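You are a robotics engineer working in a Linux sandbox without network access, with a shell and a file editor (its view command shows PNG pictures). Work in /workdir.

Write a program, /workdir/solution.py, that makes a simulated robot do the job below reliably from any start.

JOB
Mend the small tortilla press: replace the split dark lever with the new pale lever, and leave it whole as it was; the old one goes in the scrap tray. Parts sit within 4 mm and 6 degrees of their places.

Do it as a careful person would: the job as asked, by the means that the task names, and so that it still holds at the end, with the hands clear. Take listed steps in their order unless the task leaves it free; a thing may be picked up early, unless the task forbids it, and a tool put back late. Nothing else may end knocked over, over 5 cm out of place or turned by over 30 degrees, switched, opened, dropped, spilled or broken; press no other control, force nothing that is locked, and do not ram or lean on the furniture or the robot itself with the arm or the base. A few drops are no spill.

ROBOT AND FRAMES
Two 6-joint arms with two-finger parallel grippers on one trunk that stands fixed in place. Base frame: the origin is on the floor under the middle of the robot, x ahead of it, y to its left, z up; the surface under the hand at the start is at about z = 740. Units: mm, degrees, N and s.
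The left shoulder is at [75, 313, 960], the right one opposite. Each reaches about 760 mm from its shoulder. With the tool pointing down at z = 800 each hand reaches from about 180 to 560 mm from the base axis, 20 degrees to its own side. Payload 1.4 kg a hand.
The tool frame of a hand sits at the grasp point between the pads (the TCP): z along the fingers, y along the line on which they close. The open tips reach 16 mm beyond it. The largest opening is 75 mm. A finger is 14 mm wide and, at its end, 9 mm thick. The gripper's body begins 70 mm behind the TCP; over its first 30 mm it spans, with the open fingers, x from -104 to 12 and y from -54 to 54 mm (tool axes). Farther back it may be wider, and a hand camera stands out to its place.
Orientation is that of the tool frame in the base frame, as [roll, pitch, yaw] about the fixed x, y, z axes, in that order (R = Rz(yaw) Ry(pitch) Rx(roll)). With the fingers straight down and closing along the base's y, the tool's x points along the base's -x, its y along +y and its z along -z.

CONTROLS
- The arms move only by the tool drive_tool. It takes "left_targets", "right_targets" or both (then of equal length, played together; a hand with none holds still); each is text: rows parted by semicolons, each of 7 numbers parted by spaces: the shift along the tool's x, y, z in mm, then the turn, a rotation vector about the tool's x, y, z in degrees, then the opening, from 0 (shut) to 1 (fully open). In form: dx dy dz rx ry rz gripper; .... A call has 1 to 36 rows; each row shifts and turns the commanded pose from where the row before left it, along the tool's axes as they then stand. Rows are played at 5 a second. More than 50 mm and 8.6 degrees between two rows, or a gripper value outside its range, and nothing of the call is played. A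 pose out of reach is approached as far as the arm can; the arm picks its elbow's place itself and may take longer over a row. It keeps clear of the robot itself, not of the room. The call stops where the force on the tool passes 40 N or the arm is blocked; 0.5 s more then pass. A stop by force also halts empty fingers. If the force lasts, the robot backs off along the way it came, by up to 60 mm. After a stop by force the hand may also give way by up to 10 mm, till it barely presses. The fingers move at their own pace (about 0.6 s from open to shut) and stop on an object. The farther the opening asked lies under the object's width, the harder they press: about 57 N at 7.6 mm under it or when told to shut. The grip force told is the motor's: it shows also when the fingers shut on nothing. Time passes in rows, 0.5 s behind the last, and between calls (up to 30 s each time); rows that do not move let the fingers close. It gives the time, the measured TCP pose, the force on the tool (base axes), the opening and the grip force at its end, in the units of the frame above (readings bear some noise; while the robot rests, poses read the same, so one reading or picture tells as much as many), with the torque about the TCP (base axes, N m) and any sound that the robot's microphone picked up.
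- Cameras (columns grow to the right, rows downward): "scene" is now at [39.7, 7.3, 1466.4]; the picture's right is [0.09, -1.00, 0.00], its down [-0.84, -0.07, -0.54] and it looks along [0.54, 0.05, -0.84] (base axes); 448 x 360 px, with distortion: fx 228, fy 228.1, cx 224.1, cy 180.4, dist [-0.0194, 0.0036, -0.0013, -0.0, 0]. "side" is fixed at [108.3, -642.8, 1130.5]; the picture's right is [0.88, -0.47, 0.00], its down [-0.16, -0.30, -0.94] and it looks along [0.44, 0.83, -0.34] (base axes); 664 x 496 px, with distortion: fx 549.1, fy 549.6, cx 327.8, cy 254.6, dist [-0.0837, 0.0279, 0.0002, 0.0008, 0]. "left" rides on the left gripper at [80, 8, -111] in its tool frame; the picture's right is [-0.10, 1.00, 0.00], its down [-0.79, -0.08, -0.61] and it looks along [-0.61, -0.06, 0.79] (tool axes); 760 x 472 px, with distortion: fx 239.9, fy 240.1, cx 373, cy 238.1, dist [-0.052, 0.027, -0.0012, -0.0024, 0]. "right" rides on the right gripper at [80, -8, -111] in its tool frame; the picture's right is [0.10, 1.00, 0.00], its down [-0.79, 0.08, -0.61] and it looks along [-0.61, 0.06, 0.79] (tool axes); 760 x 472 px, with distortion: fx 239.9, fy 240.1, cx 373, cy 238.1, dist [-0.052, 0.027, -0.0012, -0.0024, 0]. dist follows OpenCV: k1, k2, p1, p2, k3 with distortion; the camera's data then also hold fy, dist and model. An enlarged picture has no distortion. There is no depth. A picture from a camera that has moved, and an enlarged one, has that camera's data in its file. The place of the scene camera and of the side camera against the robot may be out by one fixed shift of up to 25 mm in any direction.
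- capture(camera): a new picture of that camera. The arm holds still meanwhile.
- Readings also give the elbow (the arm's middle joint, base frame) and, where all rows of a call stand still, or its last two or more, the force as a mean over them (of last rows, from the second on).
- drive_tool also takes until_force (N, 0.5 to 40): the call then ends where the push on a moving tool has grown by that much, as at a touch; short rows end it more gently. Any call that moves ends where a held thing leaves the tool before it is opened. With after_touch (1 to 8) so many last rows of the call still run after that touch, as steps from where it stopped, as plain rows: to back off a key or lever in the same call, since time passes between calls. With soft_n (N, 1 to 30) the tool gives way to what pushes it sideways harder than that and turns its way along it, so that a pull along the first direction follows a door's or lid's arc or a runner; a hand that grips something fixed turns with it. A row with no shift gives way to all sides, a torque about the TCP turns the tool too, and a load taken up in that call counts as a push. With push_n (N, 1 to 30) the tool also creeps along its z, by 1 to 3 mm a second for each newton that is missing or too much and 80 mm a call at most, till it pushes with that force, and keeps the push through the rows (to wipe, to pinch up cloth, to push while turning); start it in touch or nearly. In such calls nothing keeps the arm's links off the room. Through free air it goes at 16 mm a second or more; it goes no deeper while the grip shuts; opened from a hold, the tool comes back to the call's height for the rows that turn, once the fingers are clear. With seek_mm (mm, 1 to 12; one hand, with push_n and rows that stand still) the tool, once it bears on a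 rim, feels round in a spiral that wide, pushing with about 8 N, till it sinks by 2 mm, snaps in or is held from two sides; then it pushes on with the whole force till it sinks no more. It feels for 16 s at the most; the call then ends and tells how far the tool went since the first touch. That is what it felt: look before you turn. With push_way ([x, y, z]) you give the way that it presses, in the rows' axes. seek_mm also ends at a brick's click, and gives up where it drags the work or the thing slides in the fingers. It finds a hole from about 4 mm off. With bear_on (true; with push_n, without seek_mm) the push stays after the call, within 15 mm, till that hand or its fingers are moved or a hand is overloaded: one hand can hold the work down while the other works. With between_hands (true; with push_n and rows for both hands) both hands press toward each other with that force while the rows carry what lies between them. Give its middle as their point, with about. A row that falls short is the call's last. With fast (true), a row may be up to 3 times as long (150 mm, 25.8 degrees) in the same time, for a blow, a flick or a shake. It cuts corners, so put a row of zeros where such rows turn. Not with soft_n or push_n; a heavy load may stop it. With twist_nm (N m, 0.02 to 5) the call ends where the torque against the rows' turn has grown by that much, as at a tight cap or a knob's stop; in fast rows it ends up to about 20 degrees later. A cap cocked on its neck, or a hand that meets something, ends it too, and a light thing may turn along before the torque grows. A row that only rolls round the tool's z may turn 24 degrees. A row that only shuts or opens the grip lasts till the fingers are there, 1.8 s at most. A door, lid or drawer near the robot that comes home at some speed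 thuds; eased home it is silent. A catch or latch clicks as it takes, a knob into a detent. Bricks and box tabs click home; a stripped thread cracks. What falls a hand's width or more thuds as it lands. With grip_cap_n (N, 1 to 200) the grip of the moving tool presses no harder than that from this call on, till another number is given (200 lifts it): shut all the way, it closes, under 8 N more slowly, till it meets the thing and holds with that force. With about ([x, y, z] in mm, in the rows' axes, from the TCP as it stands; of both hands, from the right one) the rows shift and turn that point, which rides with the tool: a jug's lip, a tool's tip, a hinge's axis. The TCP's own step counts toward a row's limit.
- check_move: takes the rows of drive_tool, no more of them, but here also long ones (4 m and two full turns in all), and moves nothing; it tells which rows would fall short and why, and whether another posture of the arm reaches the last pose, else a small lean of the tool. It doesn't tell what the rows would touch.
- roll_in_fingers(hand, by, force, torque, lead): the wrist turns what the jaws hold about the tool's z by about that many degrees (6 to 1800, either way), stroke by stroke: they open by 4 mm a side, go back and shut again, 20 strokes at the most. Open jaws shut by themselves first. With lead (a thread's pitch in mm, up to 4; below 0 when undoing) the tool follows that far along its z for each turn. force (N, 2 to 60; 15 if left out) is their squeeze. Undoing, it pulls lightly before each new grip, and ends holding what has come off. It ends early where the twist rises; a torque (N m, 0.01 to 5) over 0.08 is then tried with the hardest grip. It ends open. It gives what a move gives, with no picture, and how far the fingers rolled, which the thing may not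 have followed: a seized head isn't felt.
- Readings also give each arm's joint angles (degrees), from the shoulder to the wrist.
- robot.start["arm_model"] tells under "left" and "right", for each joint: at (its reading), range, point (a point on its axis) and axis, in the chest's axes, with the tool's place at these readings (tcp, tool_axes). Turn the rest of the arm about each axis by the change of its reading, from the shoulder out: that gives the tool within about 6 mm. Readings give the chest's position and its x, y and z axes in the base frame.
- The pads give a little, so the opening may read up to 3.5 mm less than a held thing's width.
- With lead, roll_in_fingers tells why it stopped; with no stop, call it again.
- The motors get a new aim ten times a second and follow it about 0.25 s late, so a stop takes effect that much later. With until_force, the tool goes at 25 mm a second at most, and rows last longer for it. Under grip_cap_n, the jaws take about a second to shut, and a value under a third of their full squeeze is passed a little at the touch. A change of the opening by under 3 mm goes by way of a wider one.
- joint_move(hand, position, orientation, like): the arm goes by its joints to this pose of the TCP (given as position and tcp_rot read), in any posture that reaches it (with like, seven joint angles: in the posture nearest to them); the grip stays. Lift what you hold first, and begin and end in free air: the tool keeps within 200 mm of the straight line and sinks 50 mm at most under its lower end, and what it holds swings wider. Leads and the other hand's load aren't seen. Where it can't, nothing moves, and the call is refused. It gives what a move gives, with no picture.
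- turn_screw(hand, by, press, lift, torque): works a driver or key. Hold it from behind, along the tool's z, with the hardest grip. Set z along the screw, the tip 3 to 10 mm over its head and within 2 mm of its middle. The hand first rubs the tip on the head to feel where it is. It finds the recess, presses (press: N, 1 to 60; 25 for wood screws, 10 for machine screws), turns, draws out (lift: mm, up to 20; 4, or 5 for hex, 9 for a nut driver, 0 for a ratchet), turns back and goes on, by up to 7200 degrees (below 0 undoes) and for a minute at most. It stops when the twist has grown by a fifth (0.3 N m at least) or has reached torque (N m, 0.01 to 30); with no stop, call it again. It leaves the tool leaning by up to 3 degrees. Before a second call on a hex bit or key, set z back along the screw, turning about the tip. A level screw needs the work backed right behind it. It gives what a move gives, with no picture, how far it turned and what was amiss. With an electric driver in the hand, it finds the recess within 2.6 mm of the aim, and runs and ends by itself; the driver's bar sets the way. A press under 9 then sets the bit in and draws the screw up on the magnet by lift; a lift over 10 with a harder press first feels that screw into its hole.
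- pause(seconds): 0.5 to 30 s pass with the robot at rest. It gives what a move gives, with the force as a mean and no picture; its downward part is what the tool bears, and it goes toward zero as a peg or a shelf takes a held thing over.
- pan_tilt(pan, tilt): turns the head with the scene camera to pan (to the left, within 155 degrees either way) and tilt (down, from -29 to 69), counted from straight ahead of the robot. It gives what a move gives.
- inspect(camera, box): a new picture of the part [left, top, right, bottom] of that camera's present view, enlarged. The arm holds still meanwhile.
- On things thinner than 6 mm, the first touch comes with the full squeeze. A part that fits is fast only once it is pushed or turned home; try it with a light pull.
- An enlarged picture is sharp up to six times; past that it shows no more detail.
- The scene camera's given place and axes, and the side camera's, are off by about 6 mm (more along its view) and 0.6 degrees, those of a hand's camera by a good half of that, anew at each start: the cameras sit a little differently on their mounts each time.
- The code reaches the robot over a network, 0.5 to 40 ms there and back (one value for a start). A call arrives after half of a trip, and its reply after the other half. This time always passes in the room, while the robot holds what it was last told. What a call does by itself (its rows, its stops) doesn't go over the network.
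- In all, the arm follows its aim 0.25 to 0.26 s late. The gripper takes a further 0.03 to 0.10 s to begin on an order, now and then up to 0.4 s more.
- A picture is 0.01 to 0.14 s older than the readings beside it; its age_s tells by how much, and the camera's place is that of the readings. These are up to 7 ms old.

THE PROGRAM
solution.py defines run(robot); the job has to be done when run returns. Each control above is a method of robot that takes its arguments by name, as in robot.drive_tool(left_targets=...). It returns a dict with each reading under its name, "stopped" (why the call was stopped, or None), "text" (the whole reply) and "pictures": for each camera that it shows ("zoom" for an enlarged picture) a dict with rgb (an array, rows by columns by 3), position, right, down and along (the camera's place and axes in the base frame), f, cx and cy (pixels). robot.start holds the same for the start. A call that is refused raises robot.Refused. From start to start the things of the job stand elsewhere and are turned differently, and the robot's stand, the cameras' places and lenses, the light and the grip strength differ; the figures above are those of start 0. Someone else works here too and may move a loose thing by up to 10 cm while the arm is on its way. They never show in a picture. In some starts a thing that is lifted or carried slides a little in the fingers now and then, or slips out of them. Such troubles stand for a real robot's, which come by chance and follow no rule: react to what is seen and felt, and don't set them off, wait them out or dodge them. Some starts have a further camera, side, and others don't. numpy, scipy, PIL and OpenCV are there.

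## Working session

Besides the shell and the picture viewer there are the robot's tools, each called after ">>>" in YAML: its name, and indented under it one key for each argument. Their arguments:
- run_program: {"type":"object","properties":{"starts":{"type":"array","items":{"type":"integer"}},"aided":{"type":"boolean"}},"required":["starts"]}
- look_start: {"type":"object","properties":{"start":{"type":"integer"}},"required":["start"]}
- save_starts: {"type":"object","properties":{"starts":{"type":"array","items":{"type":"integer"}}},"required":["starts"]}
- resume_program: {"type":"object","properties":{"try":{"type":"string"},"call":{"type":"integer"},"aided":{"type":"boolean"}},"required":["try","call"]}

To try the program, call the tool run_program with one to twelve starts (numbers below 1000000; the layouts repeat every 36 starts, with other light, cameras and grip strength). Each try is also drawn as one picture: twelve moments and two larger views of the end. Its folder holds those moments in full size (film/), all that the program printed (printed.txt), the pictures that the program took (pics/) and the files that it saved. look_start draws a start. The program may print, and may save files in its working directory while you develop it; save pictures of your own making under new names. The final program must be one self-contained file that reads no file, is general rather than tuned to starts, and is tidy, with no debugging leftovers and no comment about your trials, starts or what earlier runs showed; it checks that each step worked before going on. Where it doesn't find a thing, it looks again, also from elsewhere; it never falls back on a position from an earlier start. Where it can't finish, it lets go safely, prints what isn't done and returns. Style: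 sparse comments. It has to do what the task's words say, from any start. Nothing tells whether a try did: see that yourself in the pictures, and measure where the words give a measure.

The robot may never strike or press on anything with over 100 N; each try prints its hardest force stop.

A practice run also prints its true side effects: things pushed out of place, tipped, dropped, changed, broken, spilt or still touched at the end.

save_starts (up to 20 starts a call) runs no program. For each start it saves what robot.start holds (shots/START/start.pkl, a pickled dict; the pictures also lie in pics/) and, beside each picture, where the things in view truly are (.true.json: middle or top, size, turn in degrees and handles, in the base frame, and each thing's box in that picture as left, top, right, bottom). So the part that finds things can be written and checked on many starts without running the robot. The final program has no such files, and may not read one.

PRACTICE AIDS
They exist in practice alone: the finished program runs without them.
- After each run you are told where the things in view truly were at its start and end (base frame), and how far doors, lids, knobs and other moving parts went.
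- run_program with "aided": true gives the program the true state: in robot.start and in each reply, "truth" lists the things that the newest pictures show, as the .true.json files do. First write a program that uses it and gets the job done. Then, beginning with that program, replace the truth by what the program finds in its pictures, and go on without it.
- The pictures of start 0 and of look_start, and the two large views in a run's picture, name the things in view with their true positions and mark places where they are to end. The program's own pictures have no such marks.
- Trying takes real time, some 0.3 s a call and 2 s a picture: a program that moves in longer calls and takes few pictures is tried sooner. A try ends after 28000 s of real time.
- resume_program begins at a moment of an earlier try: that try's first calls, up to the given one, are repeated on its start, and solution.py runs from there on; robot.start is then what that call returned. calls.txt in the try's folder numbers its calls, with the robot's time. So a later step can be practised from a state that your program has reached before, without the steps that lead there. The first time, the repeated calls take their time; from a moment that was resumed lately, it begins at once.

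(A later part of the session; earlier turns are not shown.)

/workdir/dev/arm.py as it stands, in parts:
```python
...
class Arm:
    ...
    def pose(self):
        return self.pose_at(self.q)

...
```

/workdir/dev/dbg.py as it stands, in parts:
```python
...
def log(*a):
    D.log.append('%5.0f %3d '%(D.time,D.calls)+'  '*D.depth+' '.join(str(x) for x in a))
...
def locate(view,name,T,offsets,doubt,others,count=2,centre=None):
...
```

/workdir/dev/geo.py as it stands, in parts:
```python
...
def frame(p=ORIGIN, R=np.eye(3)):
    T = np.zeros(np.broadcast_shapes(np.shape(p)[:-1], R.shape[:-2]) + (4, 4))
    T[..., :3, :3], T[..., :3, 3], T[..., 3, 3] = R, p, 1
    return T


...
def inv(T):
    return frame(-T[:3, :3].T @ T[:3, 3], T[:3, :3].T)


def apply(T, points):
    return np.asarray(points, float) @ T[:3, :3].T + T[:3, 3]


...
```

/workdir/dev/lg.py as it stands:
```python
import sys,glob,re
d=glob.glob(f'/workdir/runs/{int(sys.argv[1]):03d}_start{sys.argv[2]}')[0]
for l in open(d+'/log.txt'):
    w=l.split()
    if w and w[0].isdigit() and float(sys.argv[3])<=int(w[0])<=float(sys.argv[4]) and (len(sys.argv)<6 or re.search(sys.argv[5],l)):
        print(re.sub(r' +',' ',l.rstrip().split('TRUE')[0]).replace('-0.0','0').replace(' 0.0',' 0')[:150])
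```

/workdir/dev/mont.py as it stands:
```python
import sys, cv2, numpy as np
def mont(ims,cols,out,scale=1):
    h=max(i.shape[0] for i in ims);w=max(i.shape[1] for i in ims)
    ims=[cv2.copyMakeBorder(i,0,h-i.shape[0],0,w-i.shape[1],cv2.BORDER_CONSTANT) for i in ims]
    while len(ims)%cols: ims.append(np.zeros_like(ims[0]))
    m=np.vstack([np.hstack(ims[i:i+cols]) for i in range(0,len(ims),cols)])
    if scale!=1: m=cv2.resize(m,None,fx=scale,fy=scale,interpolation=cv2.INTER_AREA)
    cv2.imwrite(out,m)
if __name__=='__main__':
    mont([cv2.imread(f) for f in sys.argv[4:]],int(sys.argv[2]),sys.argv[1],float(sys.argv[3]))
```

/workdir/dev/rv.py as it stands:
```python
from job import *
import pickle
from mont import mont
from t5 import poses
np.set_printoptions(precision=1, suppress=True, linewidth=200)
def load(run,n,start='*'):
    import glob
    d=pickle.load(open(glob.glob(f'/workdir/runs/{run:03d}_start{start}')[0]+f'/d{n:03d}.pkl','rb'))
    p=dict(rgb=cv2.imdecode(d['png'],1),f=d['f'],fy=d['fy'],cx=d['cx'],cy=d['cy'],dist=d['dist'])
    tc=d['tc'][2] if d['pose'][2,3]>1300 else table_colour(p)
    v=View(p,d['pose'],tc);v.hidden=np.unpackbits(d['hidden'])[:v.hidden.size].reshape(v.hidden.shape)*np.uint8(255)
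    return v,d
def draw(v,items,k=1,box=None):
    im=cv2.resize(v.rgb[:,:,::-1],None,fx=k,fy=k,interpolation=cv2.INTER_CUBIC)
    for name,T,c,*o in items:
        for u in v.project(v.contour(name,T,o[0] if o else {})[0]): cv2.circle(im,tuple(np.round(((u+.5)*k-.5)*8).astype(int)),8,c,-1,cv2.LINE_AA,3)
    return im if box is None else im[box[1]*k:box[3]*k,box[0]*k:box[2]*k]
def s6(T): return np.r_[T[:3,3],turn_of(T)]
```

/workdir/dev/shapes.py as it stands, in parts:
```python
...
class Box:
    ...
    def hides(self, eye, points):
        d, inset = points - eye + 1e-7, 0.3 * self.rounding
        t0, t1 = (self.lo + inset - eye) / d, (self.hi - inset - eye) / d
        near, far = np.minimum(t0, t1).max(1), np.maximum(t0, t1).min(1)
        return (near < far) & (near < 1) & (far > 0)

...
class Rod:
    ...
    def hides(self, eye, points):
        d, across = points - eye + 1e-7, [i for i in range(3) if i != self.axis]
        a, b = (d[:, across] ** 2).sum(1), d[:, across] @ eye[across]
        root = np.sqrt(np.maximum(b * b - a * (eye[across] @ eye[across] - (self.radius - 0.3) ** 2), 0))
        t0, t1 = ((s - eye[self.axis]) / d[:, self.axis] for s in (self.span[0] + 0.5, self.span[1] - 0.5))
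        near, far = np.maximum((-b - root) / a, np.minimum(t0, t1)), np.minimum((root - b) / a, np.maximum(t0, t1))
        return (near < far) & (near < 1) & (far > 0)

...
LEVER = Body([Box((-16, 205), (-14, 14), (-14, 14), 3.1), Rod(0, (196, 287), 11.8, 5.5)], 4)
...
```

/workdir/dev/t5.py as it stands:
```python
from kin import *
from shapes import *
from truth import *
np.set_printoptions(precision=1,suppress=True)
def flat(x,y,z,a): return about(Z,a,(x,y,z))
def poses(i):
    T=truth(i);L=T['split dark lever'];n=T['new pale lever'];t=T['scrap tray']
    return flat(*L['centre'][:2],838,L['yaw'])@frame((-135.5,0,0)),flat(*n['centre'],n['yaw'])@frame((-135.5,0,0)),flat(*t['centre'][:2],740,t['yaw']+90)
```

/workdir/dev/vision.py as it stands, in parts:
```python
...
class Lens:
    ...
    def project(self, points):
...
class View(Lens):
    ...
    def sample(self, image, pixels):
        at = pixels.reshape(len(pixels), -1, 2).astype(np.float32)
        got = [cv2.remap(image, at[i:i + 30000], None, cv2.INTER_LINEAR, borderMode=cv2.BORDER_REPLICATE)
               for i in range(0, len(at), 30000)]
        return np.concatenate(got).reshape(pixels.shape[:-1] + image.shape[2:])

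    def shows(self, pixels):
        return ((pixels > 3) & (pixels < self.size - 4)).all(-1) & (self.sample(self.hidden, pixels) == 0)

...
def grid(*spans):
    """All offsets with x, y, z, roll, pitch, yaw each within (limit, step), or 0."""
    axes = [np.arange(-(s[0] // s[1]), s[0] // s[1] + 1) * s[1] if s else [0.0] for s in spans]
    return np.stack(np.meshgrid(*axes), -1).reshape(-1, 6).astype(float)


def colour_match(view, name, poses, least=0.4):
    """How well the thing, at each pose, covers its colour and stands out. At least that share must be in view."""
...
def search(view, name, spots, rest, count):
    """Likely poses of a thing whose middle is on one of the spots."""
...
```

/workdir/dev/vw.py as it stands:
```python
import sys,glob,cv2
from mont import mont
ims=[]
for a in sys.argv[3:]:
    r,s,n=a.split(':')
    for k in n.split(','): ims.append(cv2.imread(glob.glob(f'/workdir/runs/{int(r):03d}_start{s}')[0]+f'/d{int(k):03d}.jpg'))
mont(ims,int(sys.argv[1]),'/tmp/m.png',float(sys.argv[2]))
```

```bash
cd /workdir/dev; python3 lg.py 027 25 92 290 | grep -v -E 'fingers|let_go|release' | cut -c1-140; python3 lg.py 027 25 380 600 '!!|pin|fork|check'
```

```text
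 92 45 #10 press q0.74 c0.87 d 0.5 -2.2 -1.7 0.3 -0.3 -0.4
 92 45 #10 old q0.92 c0.52 d 0 -0.1 0 0 0 0.1
 92 45 #10 pin q0.82 c0.44 d -0.3 0.1 0 0 0 -0.3
 92 45 fork out 56.1 old -0.2 
 92 45 move_lever old
 92 45 plan left x 62.0 tw 0 p 40 from [448.3 296.1 837.9] -60 to [ 368.7 -153.9 758. ] 1 goal
 92 45 grasp left old
 98 48 #11 press q0.74 c0.73 d -0.1 2.0 0.7 0.7 0.1 0.2
 98 48 #11 old q0.84 c0.52 d -4.2 0.5 0.9 0 0.3 -0.3
 102 51 #12 press q0.73 c0.73 d 0 0.2 -0.3 0 -0.3 0.1
 102 51 #12 old q0.79 c0.48 d 3.5 0 0.3 0 0.1 -0.1
 110 57 settle 1.0 [ 0.5 -0.5 0.2] F [0.4, -0.4, 0.1]
 114 60 #13 old q0.90 c0.48 d 1.3 -0.4 -1.2 0 -0.1 0.3
 114 60 hold [60.5 0.1 8.2] pitch 40.0 w 27.5 on press -3.6 -6.7 34.1 -1.5 1.2 0.1
 114 60 scrap left
 122 62 #14 old q0.93 c0.50 d 0.1 0 -0.2 0.1 0 0
 122 62 hold [60.4 0.1 8.3] pitch 39.9 w 27.5 on press 325.6 -340.3 -28.2 -0.1 1.4 59.6
 122 62 #14 tray q0.79 c0.13 d -7.4 6.1 4.7 -0.1 -0.4 -0.5
 122 62 !! hunt Trouble("the scrap tray isn't to be seen")
 122 62 recover
 126 64 lay left
 136 67 #15 old q0.92 c0.49 d 0 0.1 0.2 0 0.1 -0.1
 136 67 hold [60.4 0.1 8.2] pitch 40.0 w 27.5 on press -78.4 -171.8 -44.8 -0.8 1.2 89.3
 141 70 settle 1.1 [-0.6 -0.6 -0.2] F [1.1, -1.5, 0.5]
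 146 74 survey
 151 76 hunt press [496.3 185.7 797.9] -59.6 [([519.0, 202.0, 798.0], -60.0)]
 151 76 hunt tray [ 503. -152.7 773. ] -179.4 [([512.0, -150.0, 757.0], -90.0)]
 151 76 hunt old [384.7 341.8 754. ] 30.1 [([396.0, 352.0, 754.0], 30.0)]
 151 76 hunt new [455.3 -47.4 754. ] -6.9 [([469.0, -42.0, 754.0], -7.0)]
 151 76 check_pivot
 163 79 #17 press q0.71 c0.91 d -1.8 1.1 -0.1 -0.4 0.3 -0.3
 163 79 #17 pin q0.81 c0.45 d -0.2 0.2 0 0 0 -0.1
 163 79 fork out 56.0 
 163 79 move_lever old
 163 79 plan left x 62.0 tw 0 p 40 from [268.6 274.4 754. ] 30 to [ 368.7 -154.2 758. ] 1 goal
 163 79 grasp left old
 172 82 #18 old q0.93 c0.31 d 2.7 4.2 -1.7 0 0.3 -0.1
 179 85 #19 old q0.96 c0.51 d 0.7 -1.5 1.5 0 -0.2 0
 183 88 settle 0.6 [ 0.4 -0.1 0.1] F [-0.8, 2.5, 1.7]
 187 91 #20 old q0.91 c0.48 d -0.3 0 -0.2 0 0 -0.1
 187 91 hold [62. 0.1 7.8] pitch 40.3 w 27.5 on press -76.0 -171.5 -49.3 -0.2 2.0 90.2
 187 91 scrap left
 197 94 #21 old q0.87 c0.42 d -0.6 0 3.0 0.1 3.5 0
 197 94 hold [62.1 0.1 8.6] pitch 43.8 w 27.5 on press 328.2 -334.2 -30.1 -1.8 4.4 60.1
 197 94 #21 tray q0.80 c0.18 d -3.4 9.0 5.4 0 -0.4 -0.5
 197 94 !! hunt Trouble("the scrap tray isn't to be seen")
 197 94 recover
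 202 96 lay left
 212 99 #22 old q0.94 c0.42 d -0.4 0 3.2 0 3.5 0
 212 99 hold [62.1 0.1 9.1] pitch 47.3 w 27.5 on press -75.9 -167.3 -42.8 -3.1 4.2 89.9
 217 103 settle 0.9 [ 0.8 0.3 -0.2] F [0.3, 0.3, 0.4]
 223 107 survey
 228 109 hunt press [496.3 185.7 797.9] -59.6 [([519.0, 202.0, 798.0], -60.0)]
 228 109 hunt tray [ 503. -152.7 773. ] -179.4 [([512.0, -150.0, 757.0], -90.0)]
 228 109 hunt old [383.9 342.5 754. ] 29.9 [([395.0, 353.0, 754.0], 30.0)]
 228 109 hunt new [455.4 -47.4 754. ] -6.9 [([469.0, -42.0, 754.0], -7.0)]
 228 109 check_pivot
 241 112 #24 press q0.72 c0.92 d -1.9 1.2 0.4 0 0.1 -0.4
 241 112 #24 pin q0.82 c0.45 d -0.2 -0.1 0 0 0 -0.1
 241 112 fork out 56.0 
 241 112 move_lever old
 241 112 plan left x 62.0 tw 0 p 40 from [267.5 275.6 754. ] 30 to [ 368.7 -154.2 758. ] 1 goal
 241 112 grasp left old
 252 115 #25 old q0.93 c0.35 d 3.0 4.1 -1.8 0 0.3 -0.3
 258 118 #26 old q0.95 c0.50 d 0.4 -1.1 1.4 0 -0.2 -0.1
 263 121 settle 1.1 [ 1. -0.2 0.4] F [0.0, -0.3, 0.7]
 266 124 #27 old q0.82 c0.49 d 0.3 -0.4 -0.4 0 0 0.2
 266 124 hold [61.3 0.2 7.3] pitch 40.0 w 27.6 on press -76.5 -169.8 -48.4 -0.3 1.8 89.5
 266 124 scrap left
 276 127 #28 old q0.94 c0.41 d -0.6 0.2 3.6 0 3.9 -0.1
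 276 127 hold [61.5 0.1 8. ] pitch 43.8 w 27.6 on press 326.2 -334.2 -33.1 -1.8 5.1 60.3
 276 127 #28 tray q0.71 c0.29 d -9.1 9.3 4.9 0 -0.4 -0.6
 276 127 lay left
 280 129 #29 old q0.93 c0.40 d 0 0 0 0.1 0.1 -0.1
 280 129 hold [61.6 0.1 8. ] pitch 43.9 w 27.6 on press 359.6 -292.6 -41.4 -0.2 2.1 60.0
 283 131 settle 1.9 [ 1.8 -0.8 -0.3] F [-3.8, 7.3, -0.5]
 288 134 move_lever new
 288 134 plan left x 62.0 tw 0 p 24 from [322.1 -31.3 754. ] -7 to [448.4 298.9 838. ] -60 goal
 288 134 grasp left new
 408 220 check_pivot
 414 223 #47 pin q0.73 c0.44 d 0 -1.1 0 0 0 0.6
 414 223 fork out 14.0 new 0 
 414 223 drive_pin
 414 223 slide_pin [np.float64(13.958441514017307), -2]
 440 241 check_pivot
 446 244 #52 pin q0.49 c0.41 d -0.1 0.5 0 0 0 0.5
 446 244 !! see_pin Trouble("the pin isn't to be seen in its hole")
 454 248 check_pivot
 466 251 #54 pin q0.66 c0.43 d -0.1 -1.0 0 0 0 0.5
 466 251 fork out 0.3 new -0.1 
```

```bash
cd /workdir/dev; python3 vw.py 2 0.8 027:25:14,21,52,54; python3 lg.py 027 35 0 600 | grep -B6 -A1 '!!' | cut -c1-140
```

```text
 338 194 grasp_knob
 347 197 #33 press q0.67 c0.69 d 1.7 0.6 1.7 0 -0.4 0.3
 354 202 settle 1.0 [ 0.2 -0.9 -0. ] F [1.4, 0.3, -0.1]
 354 203 #34 press q0.58 c0.54 d -0.7 -1.6 -1.2 0.4 -0.2 1.7
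 357 206 settle 0.6 [ 0.2 0.4 -0. ] F [0.4, 2.3, -0.5]
 357 207 #35 press q0.48 c0.43 d -0.1 4.6 -1.3 0.4 -0.3 2.0
 357 207 !! hunt Trouble("the press isn't to be seen")
 357 207 recover
--
 403 226 hunt press [344.1 59. 797.9] -81.3 [([357.0, 62.0, 798.0], -83.0)]
 403 226 #39 press q0.57 c0.57 d 1.2 1.5 -1.1 0.4 -0.2 0.3
 410 230 settle 0.8 [-0.1 -0.6 -0.1] F [-0.1, 2.1, 0.5]
 410 231 #40 press q0.54 c0.24 d 0.7 1.7 -1.2 -0.2 -0.2 -1.2
 410 231 hunt press [353.6 77.3 797.9] 96.6 [([357.0, 62.0, 798.0], -83.0)]
 410 231 #40 press q0.47 c0.57 d 2.0 1.8 1.8 0.5 0.4 -0.6
 410 231 !! grasp_knob Trouble("the press isn't where it was")
 410 231 recover
```

View /tmp/m.png

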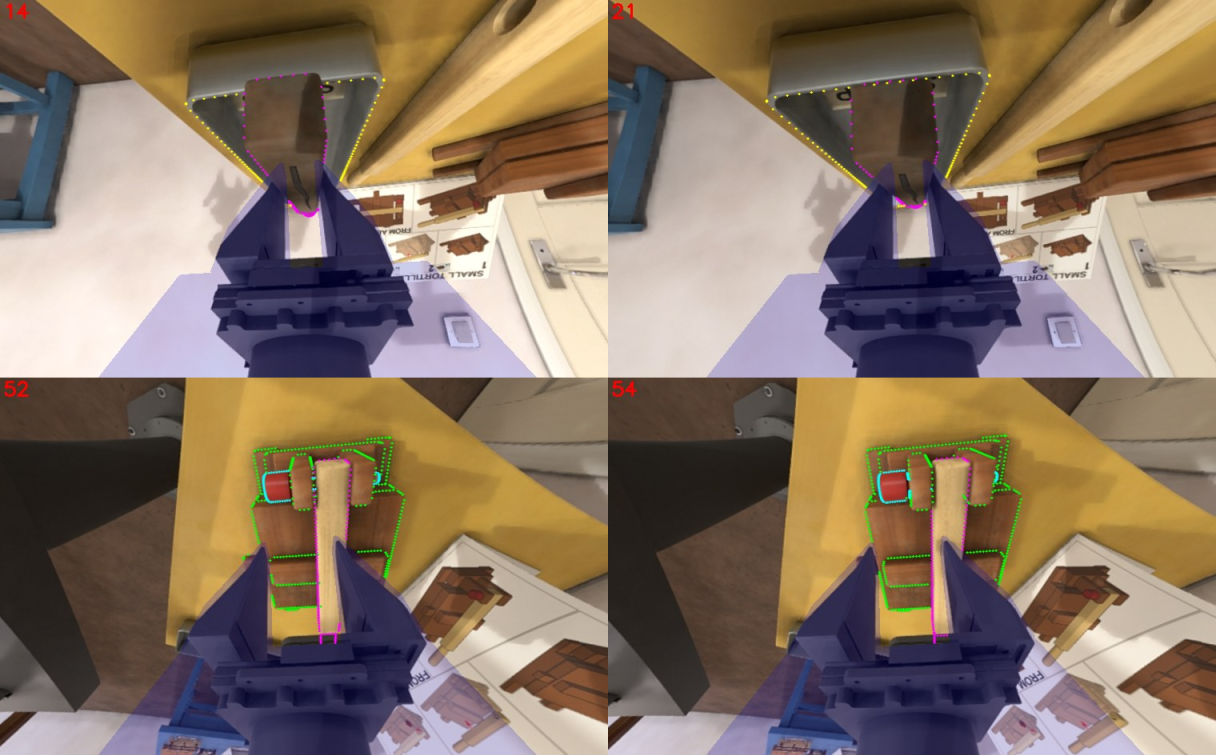

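```bash
cd /workdir/dev; python3 vw.py 2 0.8 027:35:33,35,39,40; python3 lg.py 027 35 320 600 | grep -v -E 'fingers|let_go|release' | cut -c1-120 | head -70
```

```text
 322 181 settle 0.4 [-0. -0.3 -0.1] F [0.4, 0.1, 0.4]
 329 188 settle 0.9 [ 0. -0.8 0.1] F [0.2, 0.3, -0.6]
 334 191 check_pivot
 338 194 #32 press q0.70 c0.76 d -0.9 -1.8 -0.2 -0.2 -0.1 -0.1
 338 194 #32 new q0.91 c0.56 d 0 -0.2 0.2 0 0.1 0.1
 338 194 #32 pin q0.84 c0.37 d -0.1 0 0 0 0 0
 338 194 fork out 55.9 new 0.1 
 338 194 drive_pin
 338 194 slide_pin [np.float64(55.89449414797765), 42, 30, 20, 12]
 338 194 grasp_knob
 347 197 #33 press q0.67 c0.69 d 1.7 0.6 1.7 0 -0.4 0.3
 354 202 settle 1.0 [ 0.2 -0.9 -0. ] F [1.4, 0.3, -0.1]
 354 203 #34 press q0.58 c0.54 d -0.7 -1.6 -1.2 0.4 -0.2 1.7
 357 206 settle 0.6 [ 0.2 0.4 -0. ] F [0.4, 2.3, -0.5]
 357 207 #35 press q0.48 c0.43 d -0.1 4.6 -1.3 0.4 -0.3 2.0
 357 207 !! hunt Trouble("the press isn't to be seen")
 357 207 recover
 366 212 survey
 375 215 hunt press [346.2 60.4 797.9] -83.1 [([357.0, 62.0, 798.0], -83.0)]
 375 215 hunt tray [ 366.2 -255.1 773. ] 179.7 [([362.0, -250.0, 757.0], -90.0)]
 375 215 hunt old [ 369.8 -255.9 758. ] 179.6 [([362.0, -250.0, 758.0], -180.0)]
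 375 215 check_pivot
 389 218 #37 press q0.68 c0.76 d -0.5 -1.9 0.2 -0.5 0.6 -0.1
 389 218 #37 new q0.92 c0.53 d 0 -0.1 0.2 0 0.1 0
 389 218 #37 pin q0.82 c0.36 d 0.4 -0.1 0 0 0 0.6
 389 218 fork out 56.0 new 0.1 
 389 218 drive_pin
 389 218 slide_pin [np.float64(56.022598130561185), 42, 30, 20, 12]
 389 218 grasp_knob
 397 221 #38 press q0.65 c0.67 d 2.3 1.3 2.4 -0.1 -0.4 0.3
 403 225 settle 1.0 [ 0.4 -0.3 0.7] F [1.3, 2.1, -0.3]
 403 226 #39 press q0.55 c0.48 d 0.7 2.9 -2.4 -0.2 -0.4 -0.1
 403 226 hunt press [344.1 59. 797.9] -81.3 [([357.0, 62.0, 798.0], -83.0)]
 403 226 #39 press q0.57 c0.57 d 1.2 1.5 -1.1 0.4 -0.2 0.3
 410 230 settle 0.8 [-0.1 -0.6 -0.1] F [-0.1, 2.1, 0.5]
 410 231 #40 press q0.54 c0.24 d 0.7 1.7 -1.2 -0.2 -0.2 -1.2
 410 231 hunt press [353.6 77.3 797.9] 96.6 [([357.0, 62.0, 798.0], -83.0)]
 410 231 #40 press q0.47 c0.57 d 2.0 1.8 1.8 0.5 0.4 -0.6
 410 231 !! grasp_knob Trouble("the press isn't where it was")
 410 231 recover
 419 236 survey
 429 239 hunt press [346.2 60.3 797.9] -83.1 [([357.0, 62.0, 798.0], -83.0)]
 429 239 hunt tray [ 366.2 -255.2 773. ] 179.7 [([362.0, -250.0, 757.0], -90.0)]
 429 239 hunt old [ 369.8 -255.9 758. ] 179.6 [([362.0, -250.0, 758.0], -180.0)]
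 429 239 check_pivot
 443 242 #42 press q0.69 c0.77 d -0.4 -2.6 0.1 -0.5 0.5 -0.2
 443 242 #42 new q0.92 c0.57 d 0 -0.1 0.2 0 0.1 0
 443 242 #42 pin q0.82 c0.37 d 0.3 0 0 0 0 0.6
 443 242 fork out 56.0 new 0 
 443 242 drive_pin
 443 242 slide_pin [np.float64(55.99364155164472), 42, 30, 20, 12]
 443 242 grasp_knob
 451 245 #43 press q0.70 c0.68 d 1.3 1.1 2.2 -0.1 -0.4 0.4
 456 248 settle 1.1 [ 0.6 -0.4 0.8] F [0.6, 0.4, 0.9]
 456 249 #44 press q0.69 c0.46 d 0.5 -0.2 -1.8 -0.1 -0.2 -0.3
 464 252 settle 1.4 [0.9 0.5 0.9] F [-0.1, -0.6, 1.0]
 464 253 #45 press q0.76 c0.64 d -0.9 -0.5 0.6 0.1 0.4 0.1
 468 256 settle 1.3 [ 1.2 0.4 -0. ] F [0.5, 1.9, -0.2]
 468 257 #46 press q0.78 c0.64 d -1.1 0.2 1.0 0.2 0.5 0.1
 475 262 settle 1.9 [ 1.6 1. -0.2] F [1.6, -1.3, 0.7]
 475 263 #47 press q0.76 c0.65 d -1.9 -0.2 0.8 0.2 0.6 0.2
 482 268 settle 2.2 [ 1.7 1.3 -0.2] F [0.2, -0.4, 1.8]
 482 269 #48 press q0.77 c0.63 d -2.1 -0.1 0.5 0.2 0.5 0.2
 488 274 settle 2.3 [ 1.6 1.4 -0.1] F [1.9, 0, 0.3]
 488 275 #49 press q0.77 c0.66 d -1.7 -0.2 0.9 0.3 0.6 0.2
 493 278 check_pivot
 500 281 #50 press q0.69 c0.74 d -2.7 -1.4 -0.1 0.1 0.5 -0.3
 500 281 #50 new q0.85 c0.61 d -0.1 0.6 0.2 0 0.1 -0.7
 500 281 #50 pin q0.73 c0.44 d -0.1 0.1 0 0 0 0.8
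 500 281 fork out 13.4 new -0.1 
```

View /tmp/m.png

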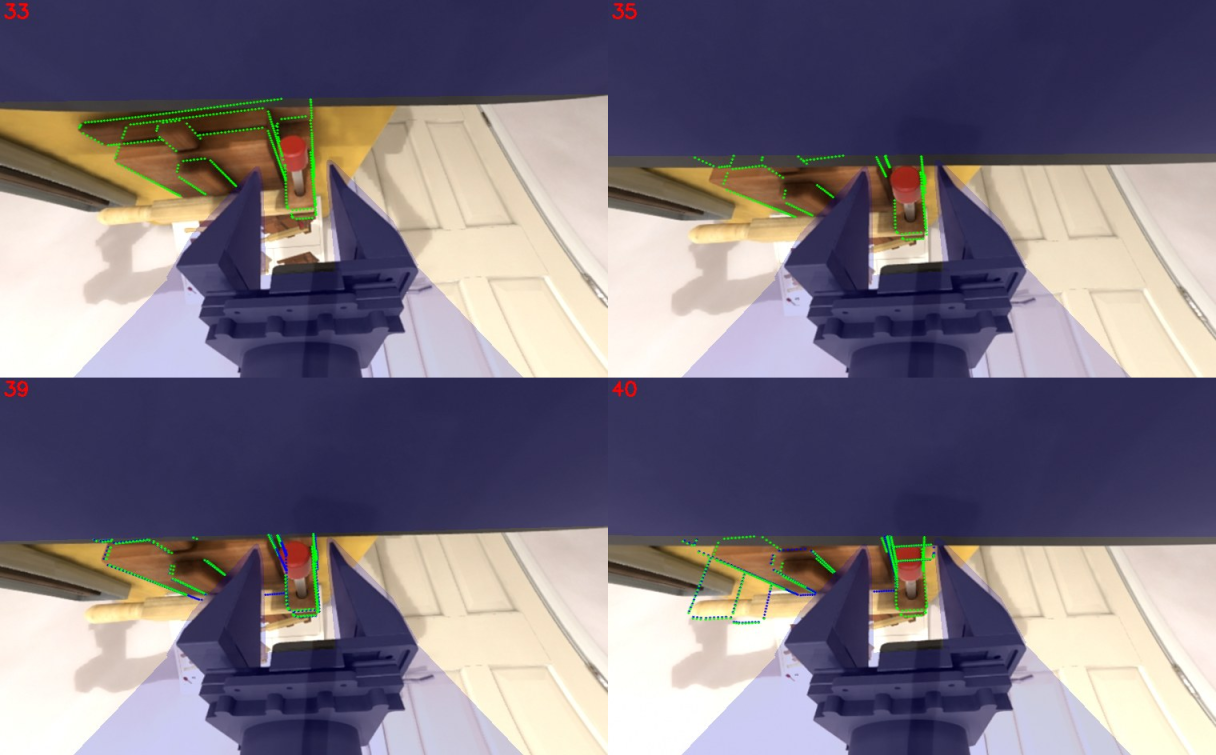

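```bash
cd /workdir/dev; python3 lg.py 027 31 180 200 | cut -c1-130; echo; python3 lg.py 027 31 285 372 | grep -v -E 'fingers|let_go|release' | cut -c1-130; echo; python3 lg.py 027 28 205 250 | cut -c1-170
```

```text
 181 86 fingers 37.2 37.0 0
 182 87 fingers 54.0 54.2 0.1
 184 88 move_lever new
 184 88 plan left x 62.0 tw 0 p 24 from [299.6 -81.7 754. ] 5 to [469.5 253.1 838. ] -74 goal
 184 88 grasp left new
 199 93 #20 new q0.09 c0.00 d -0.5 -0.6 -0.3 0 0 -0.2
 199 93 #20 new q0.55 c0.98 d -1.0 -2.4 2.0 0 0 0.3
 199 93 #20 new q0.94 c0.61 d 9.0 9.2 6.0 0 0 0.1
 199 93 #20 new q0.57 c0.95 d -0.2 2.6 -15.4 0 0 0.2
 199 93 #20 new q0.72 c0.98 d 0.8 2.3 6.1 0 0 0.1
 199 93 #20 new q0.94 c0.87 d 12.5 -0.8 6.0 0 0 0.1
 199 93 hunt new [ 323. -140.6 754. ] 174.1 [([406.0, -152.0, 754.0], -5.0)]
 199 93 #20 new q0.94 c0.87 d 5.8 -2.1 6.4 0 0 0
 199 93 move_lever new
 199 93 plan right x 120.0 tw 180 p 17 from [ 451. -151.7 760.4] 174 to [321. 139.2 754. ] -100 relay
 199 93 grasp right new

 286 130 #28 new q0.80 c0.31 d 0 0 0 -0.1 -0.1 0
 286 130 hold [62.7 0.1 7.6] pitch 16.6 w 27.2 on press 19.7 3.7 47.4 -0.7 -0.2 -15.9
 286 130 #28 press q0.66 c0.50 d -0.3 -0.5 0.1 0 0.1 -0.1
 300 140 settle 7.8 [ 0.9 2.2 -7.1] F [-0.6, -0.8, 1.9]
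 300 141 #29 new q0.84 c0.38 d -0.6 0.2 11.3 -0.1 10.9 -0.3
 300 141 hold [62.9 0.2 8.4] pitch 27.5 w 27.2 on press 41.6 2.3 22.1 2.9 11.8 -15.7
 300 141 #29 press q0.71 c0.64 d 0.4 -0.1 -0.9 -0.1 -0.2 0
 300 141 !! bring Trouble("something is in the lever's way")
 300 141 recover
 304 143 lay left
 311 145 #30 new q0.82 c0.40 d 0.1 0 -0.7 0 -0.1 0
 311 145 hold [62.8 0.2 8.9] pitch 27.4 w 27.2 on press 59.8 -179.4 -47.3 -0.2 0.8 -15.7
 314 147 settle 0.7 [-0.3 0.4 0.1] F [0.8, 1.0, 1.7]
 319 151 survey
 326 153 hunt press [487. 134.1 797.9] -73.5 [([507.0, 127.0, 798.0], -74.0)]
 326 153 hunt tray [ 454.9 -240.3 773. ] 0.3 [([462.0, -250.0, 757.0], -90.0)]
 326 153 hunt old [ 455.4 -243.8 758. ] -179.8 [([460.0, -253.0, 758.0], -180.0)]
 326 153 hunt new [315.5 88.4 754. ] 90.4 [([322.0, 79.0, 754.0], 90.0)]
 326 153 check_pivot
 340 156 #32 press q0.67 c0.81 d -0.6 1.0 0.6 0 0.2 -0.6
 340 156 #32 pin q0.56 c0.44 d 0 19.6 0 -0.1 0 0.1
 340 156 fork out 37.3 
 340 156 draw_pin
 340 156 slide_pin [56.4]
 340 156 grasp_knob
 347 159 #33 press q0.80 c0.43 d 2.1 1.4 0.6 -0.3 -0.4 0.4
 352 163 settle 0.9 [ 0.5 -0. 0.7] F [0.9, 0.8, 1.0]
 352 164 #34 press q0.82 c0.53 d 0 0 0.3 0.1 -0.1 0
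 360 168 settle 0.6 [0.3 0.2 0.2] F [0.8, 0.5, 1.4]
 360 169 #35 press q0.79 c0.56 d 0.5 -1.0 -0.1 0 0.1 0
 365 172 check_pivot
 371 175 #36 press q0.68 c0.89 d -1.2 -0.6 -1.4 0.2 0.2 -0.8
 371 175 #36 pin q0.80 c0.39 d -0.1 -0.5 0 0 0 0
 371 175 fork out 57.1 
 371 175 move_lever new
 371 175 plan right x 120.0 tw 0 p 17 from [316.5 -45.9 754. ] 90 to [282.2 92.7 754. ] -50 relay
 371 175 grasp right new

 207 101 #21 new q0.94 c0.57 d 0 -0.3 -0.2 0 -0.2 -0.1
 212 104 settle 0.9 [ 0.3 0.5 -0.7] F [-0.5, 1.6, -0.6]
 213 105 fingers 0 27.2 55.2
 215 107 !! see_load Trouble('the pale lever has left the fingers')
 215 107 recover
 216 108 STOPPED stopped in row 1 (left hand): the held thing left the tool; the commanded pose is now the measured one time: 216.4 / left_position: [
 216 108 !! recover Trouble('the left arm fell short: stopped in row 1 (left hand): the held thing left the tool; the commanded pose is now the measur
 216 108 recover
 217 109 let_go left
 218 110 fingers 10.2 10.3 0.1
 220 111 fingers 54.0 54.2 0
 223 113 survey
 232 116 hunt press [462.4 61.7 797.9] -72.3 [([479.0, 64.0, 798.0], -73.0)]
 232 116 hunt tray [ 513.5 -292.7 773. ] 0.7 [([512.0, -300.0, 757.0], -90.0)]
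 232 116 hunt old [ 521.1 -295.3 758. ] -179.5 [([515.0, -300.0, 758.0], 180.0)]
 232 116 hunt new [ 448. -157.6 754. ] -1.3 [([450.0, -161.0, 754.0], -2.0)]
 232 116 check_pivot
 246 119 #23 press q0.73 c0.87 d -1.3 0.5 0.4 0.2 0.1 -0.4
 246 119 #23 pin q0.82 c0.40 d -0.1 0.2 0 0 0 0.1
 246 119 fork out 55.8 
 246 119 move_lever new
 246 119 plan left x 62.0 tw 0 p 30 from [ 313.7 -154.6 754. ] -1 to [440. 181.8 838. ] -73 goal
 246 119 grasp left new
```

```bash
cd /workdir/dev; python3 vw.py 2 0.8 027:31:20,28,29,32; python3 lg.py 027 31 200 286 | grep -v -E 'fingers|let_go|release' | cut -c1-130; grep -h 'fork' /workdir/runs/027_start31/log.txt | cut -c1-100
```

```text
 226 98 #21 new q0.94 c0.26 d 2.3 -3.1 -8.4 0 0 0.7
 230 101 #22 new q0.90 c0.45 d -1.3 -2.4 -0.3 0 0.1 0
 235 104 settle 1.5 [ 1. -0.4 1. ] F [1.8, 0.1, 0.6]
 239 107 #23 new q0.93 c0.50 d 0.6 -0.7 0.5 0 0.4 0.5
 239 107 hold [120.8 -0.3 7.1] pitch 16.6 w 27.1 on press 379.8 -134.8 -53.0 -0.3 -1.3 -110.8
 239 107 lay right
 244 109 #24 new q0.94 c0.49 d 0.7 -0.1 0 0 -0.1 0
 244 109 hold [120.8 -0.3 6.9] pitch 16.7 w 27.1 on press 70.6 -178.4 -51.6 -0.8 -1.2 -26.1
 248 111 settle 1.4 [-0.3 1.1 -0.8] F [0.6, 1.1, 0.3]
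 252 114 move_lever new
 252 114 plan left x 62.0 tw 0 p 17 from [321. 139.2 754. ] -100 to [469.5 253.1 838. ] -74 goal
 252 114 grasp left new
 268 118 #25 new q0.71 c0.41 d 19.5 3.2 2.2 0 -0.1 -0.7
 272 121 #26 new q0.73 c0.60 d -13.4 0.3 0.3 0 0 -0.1
 276 124 settle 0.9 [-0.3 -0. 0.8] F [-0.8, 1.4, 0.1]
 280 127 #27 new q0.79 c0.39 d -0.2 0 -0.8 -0.1 -0.4 -0.1
 280 127 hold [62.7 0.1 7.7] pitch 16.6 w 27.2 on press 73.1 -174.8 -45.0 -0.5 0.1 -27.0
 280 127 seat left
 286 130 #28 new q0.80 c0.31 d 0 0 0 -0.1 -0.1 0
 286 130 hold [62.7 0.1 7.6] pitch 16.6 w 27.2 on press 19.7 3.7 47.4 -0.7 -0.2 -15.9
 286 130 #28 press q0.66 c0.50 d -0.3 -0.5 0.1 0 0.1 -0.1
   60  19   fork out 0.8 old -0.2 TRUE pin [0.2 0. ]
  101  46   fork out 56.8 old -0.4 TRUE pin [-56.1  -4. ]
  340 156   fork out 37.3 TRUE pin [-37.4  -1. ]
  371 175   fork out 57.1 TRUE pin [-56.1  -4. ]
  497 235   fork out 56.8 new 0.3 TRUE pin [-56.1  -4. ] new 1.3
  552 275   fork out 12.6 new 0.1 TRUE pin [-12.4   0. ] new 1.3
  592 302   fork out 0.5 new -0.0 TRUE pin [0.2 0. ] new 1.3
```

View /tmp/m.png

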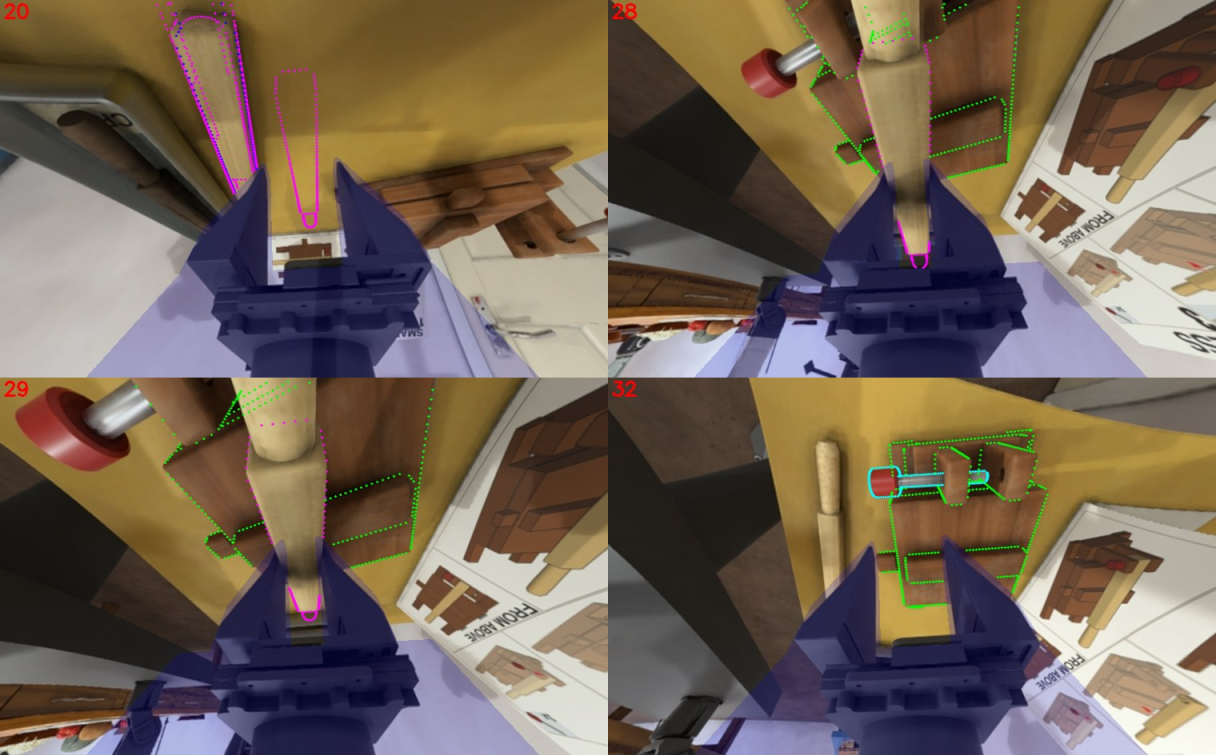

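```bash
cd /workdir/dev; cat > /tmp/a.py <<'E'
import glob,re,numpy as np,collections
S=collections.defaultdict(list)
for d in sorted(glob.glob('/workdir/runs/02[4-7]_*')):
    ctx=None;k=0;top=None;seen=set()
    for l in open(d+'/log.txt'):
        w=l.split()
        if len(w)<3: continue
        if w[2]=='plan': top='slot' if re.search(r'from \[\s*\S+\s+\S+\s+83',l) else 'table'
        if w[2] in('grasp','grasp_knob','check_pivot','scrap','lay','seat','pull_closer','calibrate','survey','let_go','align'): ctx=w[2];k=0;n=None
        if w[2]=='fingers' and w[3]=='0': ctx+='+';k=0;n=None
        if w[2].startswith('#') and ctx not in('survey','calibrate'):
            if w[2]!=n: k+=1;n=w[2]
            if (w[2],w[3]) in seen: continue
            seen.add((w[2],w[3]))
            key=(ctx,top if ctx.startswith('grasp') and 'knob' not in ctx else '',min(k,2),w[3])
            S[key].append((float(w[4][1:]),float(w[5][1:]),d[-12:].split('/')[-1]+w[2]))
for k in sorted(S):
    a=np.array([s[:2] for s in S[k]]);lo=sorted(S[k])[:3]
    print(*k,len(a),'q',*['%.2f'%v for v in np.percentile(a[:,0],[5,20,50])],'c',*['%.2f'%v for v in np.percentile(a[:,1],[0,5,50])],'|',*['%.2f/%.2f@%s'%(q,c,n.replace('_start',':')[1:]) for q,c,n in lo])
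E
python3 /tmp/a.py
```

```text
check_pivot  1 new 79 q 0.76 0.80 0.86 c 0.41 0.52 0.66 | 0.72/0.71@27:32#34 0.73/0.90@27:32#40 0.74/0.96@26:16#54
check_pivot  1 old 45 q 0.73 0.78 0.85 c 0.37 0.40 0.49 | 0.29/0.43@27:33#17 0.53/0.84@26:15#6 0.73/0.55@26:23#6
check_pivot  1 pin 130 q 0.58 0.66 0.73 c 0.35 0.37 0.43 | 0.49/0.41@27:25#52 0.51/0.45@26:7#45 0.53/0.45@26:21#37
check_pivot  1 press 131 q 0.66 0.69 0.71 c 0.50 0.60 0.77 | 0.61/0.72@27:16#41 0.61/0.77@27:32#40 0.62/0.73@27:16#36
grasp slot 1 new 3 q 0.43 0.54 0.75 c -0.09 -0.04 0.42 | 0.40/-0.09@26:20#37 0.75/0.44@26:20#55 1.00/0.42@26:20#40
grasp slot 1 old 41 q 0.65 0.69 0.75 c 0.24 0.35 0.48 | 0.48/0.24@27:33#11 0.65/0.44@26:16#10 0.65/0.46@27:16#11
grasp slot 1 press 42 q 0.70 0.76 0.82 c 0.41 0.48 0.60 | 0.61/0.77@24:24#12 0.69/0.55@26:17#10 0.70/0.50@26:23#12
grasp slot 2 new 2 q 0.93 0.94 0.96 c 0.40 0.41 0.46 | 0.93/0.51@26:20#56 0.99/0.40@26:20#41
grasp slot 2 old 40 q 0.79 0.84 0.88 c 0.41 0.42 0.51 | 0.75/0.53@27:20#12 0.77/0.49@26:20#11 0.79/0.48@27:25#12
grasp slot 2 press 41 q 0.73 0.76 0.79 c 0.40 0.41 0.60 | 0.71/0.50@27:33#15 0.72/0.60@27:33#21 0.73/0.63@27:31#12
grasp table 1 new 107 q 0.42 0.70 0.81 c -0.13 0.23 0.56 | 0.08/-0.09@25:11#19 0.09/-0.13@26:6#19 0.09/0.00@27:31#20
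grasp table 1 old 17 q 0.51 0.68 0.76 c -0.31 0.19 0.45 | 0.24/-0.31@25:13#14 0.58/0.35@26:17#14 0.67/0.46@24:5#14
grasp table 1 press 34 q 0.65 0.68 0.85 c 0.45 0.46 0.51 | 0.65/0.47@26:16#46 0.65/0.55@24:7#32 0.65/0.62@27:35#30
grasp table 2 new 94 q 0.66 0.78 0.88 c 0.35 0.44 0.57 | 0.50/0.61@26:6#24 0.53/0.61@26:6#21 0.58/0.60@24:7#33
grasp table 2 old 16 q 0.82 0.85 0.90 c 0.37 0.42 0.50 | 0.75/0.55@26:21#15 0.84/0.53@24:24#17 0.85/0.37@25:10#15
grasp table 2 press 31 q 0.76 0.77 0.85 c 0.46 0.47 0.53 | 0.75/0.58@26:6#40 0.76/0.54@24:7#33 0.76/0.58@25:2#28
grasp+ slot 1 new 1 q 0.99 0.99 0.99 c 0.45 0.45 0.45 | 0.99/0.45@26:20#42
grasp+ slot 1 old 39 q 0.71 0.76 0.90 c 0.38 0.43 0.51 | 0.63/0.51@27:33#22 0.70/0.54@26:15#14 0.71/0.68@26:23#14
grasp+ table 1 new 59 q 0.73 0.83 0.91 c 0.09 0.39 0.54 | 0.67/0.89@27:34#18 0.69/0.54@26:7#22 0.72/0.49@24:22#19
grasp+ table 1 old 16 q 0.78 0.82 0.87 c 0.39 0.40 0.46 | 0.74/0.51@27:27#19 0.79/0.55@25:13#17 0.81/0.46@24:5#16
grasp_knob  1 press 116 q 0.73 0.76 0.79 c 0.33 0.36 0.64 | 0.65/0.67@27:35#38 0.67/0.69@27:35#33 0.70/0.68@27:35#43
grasp_knob  2 press 119 q 0.73 0.76 0.79 c 0.24 0.40 0.54 | 0.48/0.43@27:35#35 0.54/0.24@27:35#40 0.55/0.48@27:35#39
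grasp_knob+  1 press 106 q 0.75 0.77 0.79 c 0.37 0.45 0.56 | 0.74/0.54@27:25#7 0.74/0.76@27:35#7 0.75/0.51@27:31#59
grasp_knob+  2 press 181 q 0.75 0.77 0.79 c 0.38 0.46 0.57 | 0.63/0.68@27:35#8 0.66/0.47@27:35#9 0.71/0.65@27:32#39
lay  1 new 23 q 0.75 0.83 0.86 c 0.40 0.42 0.55 | 0.74/0.79@24:22#20 0.75/0.52@27:28#19 0.76/0.56@27:31#40
lay  1 old 54 q 0.69 0.78 0.91 c 0.33 0.40 0.51 | 0.62/0.44@27:33#24 0.66/0.56@27:28#15 0.68/0.51@27:27#21
let_go  1 new 53 q 0.60 0.84 0.89 c 0.16 0.35 0.54 | 0.18/0.31@24:26#86 0.28/0.16@25:7#29 0.48/0.93@25:10#41
let_go  1 old 18 q 0.87 0.88 0.92 c 0.35 0.37 0.48 | 0.85/0.68@25:26#9 0.87/0.44@24:22#11 0.87/0.50@25:9#9
let_go  1 pin 68 q 0.64 0.77 0.82 c 0.31 0.32 0.39 | 0.60/0.44@25:12#35 0.61/0.45@25:14#44 0.62/0.45@24:8#35
let_go  1 press 77 q 0.69 0.72 0.75 c 0.52 0.56 0.73 | 0.65/0.76@25:12#35 0.68/0.79@25:10#41 0.68/0.85@25:13#40
let_go  2 new 17 q 0.87 0.89 0.92 c 0.39 0.43 0.55 | 0.86/0.56@24:8#27 0.87/0.58@24:5#32 0.88/0.83@25:26#33
let_go  2 old 2 q 0.59 0.60 0.62 c 0.78 0.78 0.82 | 0.59/0.78@24:22#6 0.65/0.86@24:24#6
let_go  2 pin 19 q 0.72 0.78 0.82 c 0.32 0.33 0.40 | 0.72/0.45@24:22#6 0.72/0.45@24:24#6 0.76/0.41@25:12#27
let_go  2 press 19 q 0.70 0.72 0.74 c 0.56 0.60 0.80 | 0.69/0.82@25:12#27 0.70/0.81@25:14#26 0.70/0.82@25:10#33
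pull_closer  1 press 6 q 0.78 0.82 0.83 c 0.52 0.52 0.59 | 0.77/0.65@27:32#4 0.82/0.61@26:15#4 0.83/0.58@24:24#4
scrap  1 old 40 q 0.71 0.74 0.88 c 0.36 0.41 0.52 | 0.66/0.59@27:28#14 0.71/0.56@26:15#15 0.71/0.58@26:20#13
scrap  1 tray 40 q 0.69 0.78 0.84 c 0.01 0.18 0.49 | 0.31/0.01@27:33#23 0.68/0.90@26:19#13 0.69/0.39@26:23#15
seat  1 new 38 q 0.80 0.88 0.94 c 0.21 0.30 0.55 | 0.76/0.72@27:29#19 0.77/0.76@24:7#23 0.80/0.31@27:31#28
seat  1 press 38 q 0.73 0.75 0.79 c 0.23 0.40 0.58 | 0.66/0.50@27:31#28 0.71/0.58@26:7#23 0.73/0.50@25:7#22
seat  2 new 199 q 0.77 0.84 0.92 c 0.14 0.21 0.51 | 0.65/0.49@26:7#24 0.71/0.51@26:7#26 0.74/0.49@24:7#27
seat  2 press 199 q 0.69 0.72 0.75 c 0.35 0.47 0.64 | 0.67/0.52@24:22#35 0.67/0.57@24:24#33 0.67/0.69@26:7#27
```

```bash
cd /workdir/dev; nproc; cat > t31.py <<'E'
from rv import *
import glob,re,sys
from multiprocessing import Pool
cases=[]
for d in sorted(glob.glob('/workdir/runs/02[4-7]_*')):
    ctx=None;top=None;seen=set()
    for l in open(d+'/log.txt'):
        w=l.split()
        if len(w)<3: continue
        if w[2]=='plan': top='slot' if re.search(r'from \[\s*\S+\s+\S+\s+83',l) else 'table'
        if w[2] in('grasp','grasp_knob','check_pivot','scrap','lay','seat','pull_closer','calibrate','survey','let_go','align'): ctx=w[2]
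        if w[2]=='fingers' and w[3]=='0': ctx+='+'
        if w[2].startswith('#') and ctx=='grasp' and top=='table' and w[2] not in seen:
            seen.add(w[2])
            if w[3] in('old','new') and float(w[4][1:])>.56: cases.append((int(d.split('/')[-1][:3]),d.split('start')[1],int(w[2][1:])))
def ends(view,name,T,others):
    out=[]
    eye=apply(inv(T),view.pose[:3,3])
    for xs,z in ((np.arange(-44,14,2.),-14),(np.arange(-44,14,2.),14),(np.arange(259,317,2.),-8),(np.arange(259,317,2.),8)):
        pass
    for xs in (np.arange(-50,16,2.),np.arange(255,321,2.)):
        p=np.array([[x,y,0] for x in xs for y in(-5,0,5)])
        far=eye+(p-eye)*1.6
        on=LEVER.hides(eye,far)
        px=view.project(apply(T,p));ok=view.shows(px);o=view.sample(view.odds[name],px)
        if (on&ok).sum()>=12 and (~on&ok).sum()>=12: out.append(o[on&ok].mean()-o[~on&ok].mean())
    return out
def one(c):
    v,d=load(c[0],c[2],c[1]);name=d['name']
    G=grid((24, 2), (15, 3), (7, 7), 0, 0, (3, 1.5));doubt=[12,12,8,1,1,3]
    R,q=locate(v,name,d['T'],G,doubt,d['others'])
    res=[(0,0,q,colour_match(v,name,R[None])[0],ends(v,name,R,d['others']))]
    rng=np.random.default_rng(c[2])
    for s in (-95,-60,-35,35,60,95):
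        T=R@frame((s,rng.uniform(-8,8),0))
        R2,q2=locate(v,name,T,G,doubt,d['others'])
        res.append((s,(inv(R)@R2)[0,3],q2,colour_match(v,name,R2[None])[0],ends(v,name,R2,d['others'])))
    return c,name,res
if __name__=='__main__':
    with Pool(4) as p: out=p.map(one,cases)
    pickle.dump(out,open('/tmp/t31.pkl','wb'))
    e=[(min(r[0][4]) if r[0][4] else np.nan,r[0][2],c,n) for c,n,r in out]
    print(len(e),'no end',sum(np.isnan(x[0]) for x in e))
    for x in sorted([x for x in e if not np.isnan(x[0])])[:14]: print('%.2f q%.2f'%x[:2],x[2:])
    bad=[(min(r[4]) if r[4] else np.nan,r[0],r[1],r[2]) for c,n,rr in out for r in rr[1:] if abs(r[1])>12 and r[2]>.56 and r[3]>.2]
    b=np.array(bad);print('wrong accepted',len(b),'of',6*len(out),'no end',np.isnan(b[:,0]).sum(),np.nanpercentile(b[:,0],[50,80,90,95,99,100])*100)
E
time python3 t31.py
```

```text
2
157 no end 60
-0.11 q0.93 ((27, '25', 25), 'old')
-0.09 q0.92 ((27, '25', 18), 'old')
-0.06 q0.58 ((26, '17', 14), 'old')
-0.01 q0.72 ((24, '5', 14), 'old')
-0.01 q0.90 ((27, '31', 22), 'new')
-0.00 q0.94 ((27, '31', 21), 'new')
-0.00 q0.71 ((25, '26', 20), 'new')
0.01 q0.68 ((25, '26', 19), 'new')
0.02 q0.71 ((27, '31', 25), 'new')
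0.18 q0.90 ((25, '26', 22), 'new')
0.26 q0.81 ((25, '26', 21), 'new')
0.46 q0.77 ((26, '18', 14), 'old')
0.52 q0.78 ((25, '10', 14), 'old')
0.57 q0.80 ((25, '9', 14), 'old')
wrong accepted 470 of 942 no end 149 [ 0.3  5.4 33.8 58.6 83.8 89.9]
real	4m39.723s
user	8m21.334s
sys	0m37.459s
```

```bash
cd /workdir/dev; python3 vw.py 3 0.56 027:25:25 026:17:14 024:5:14 025:26:19,20,22
```

```text
(no output)
```

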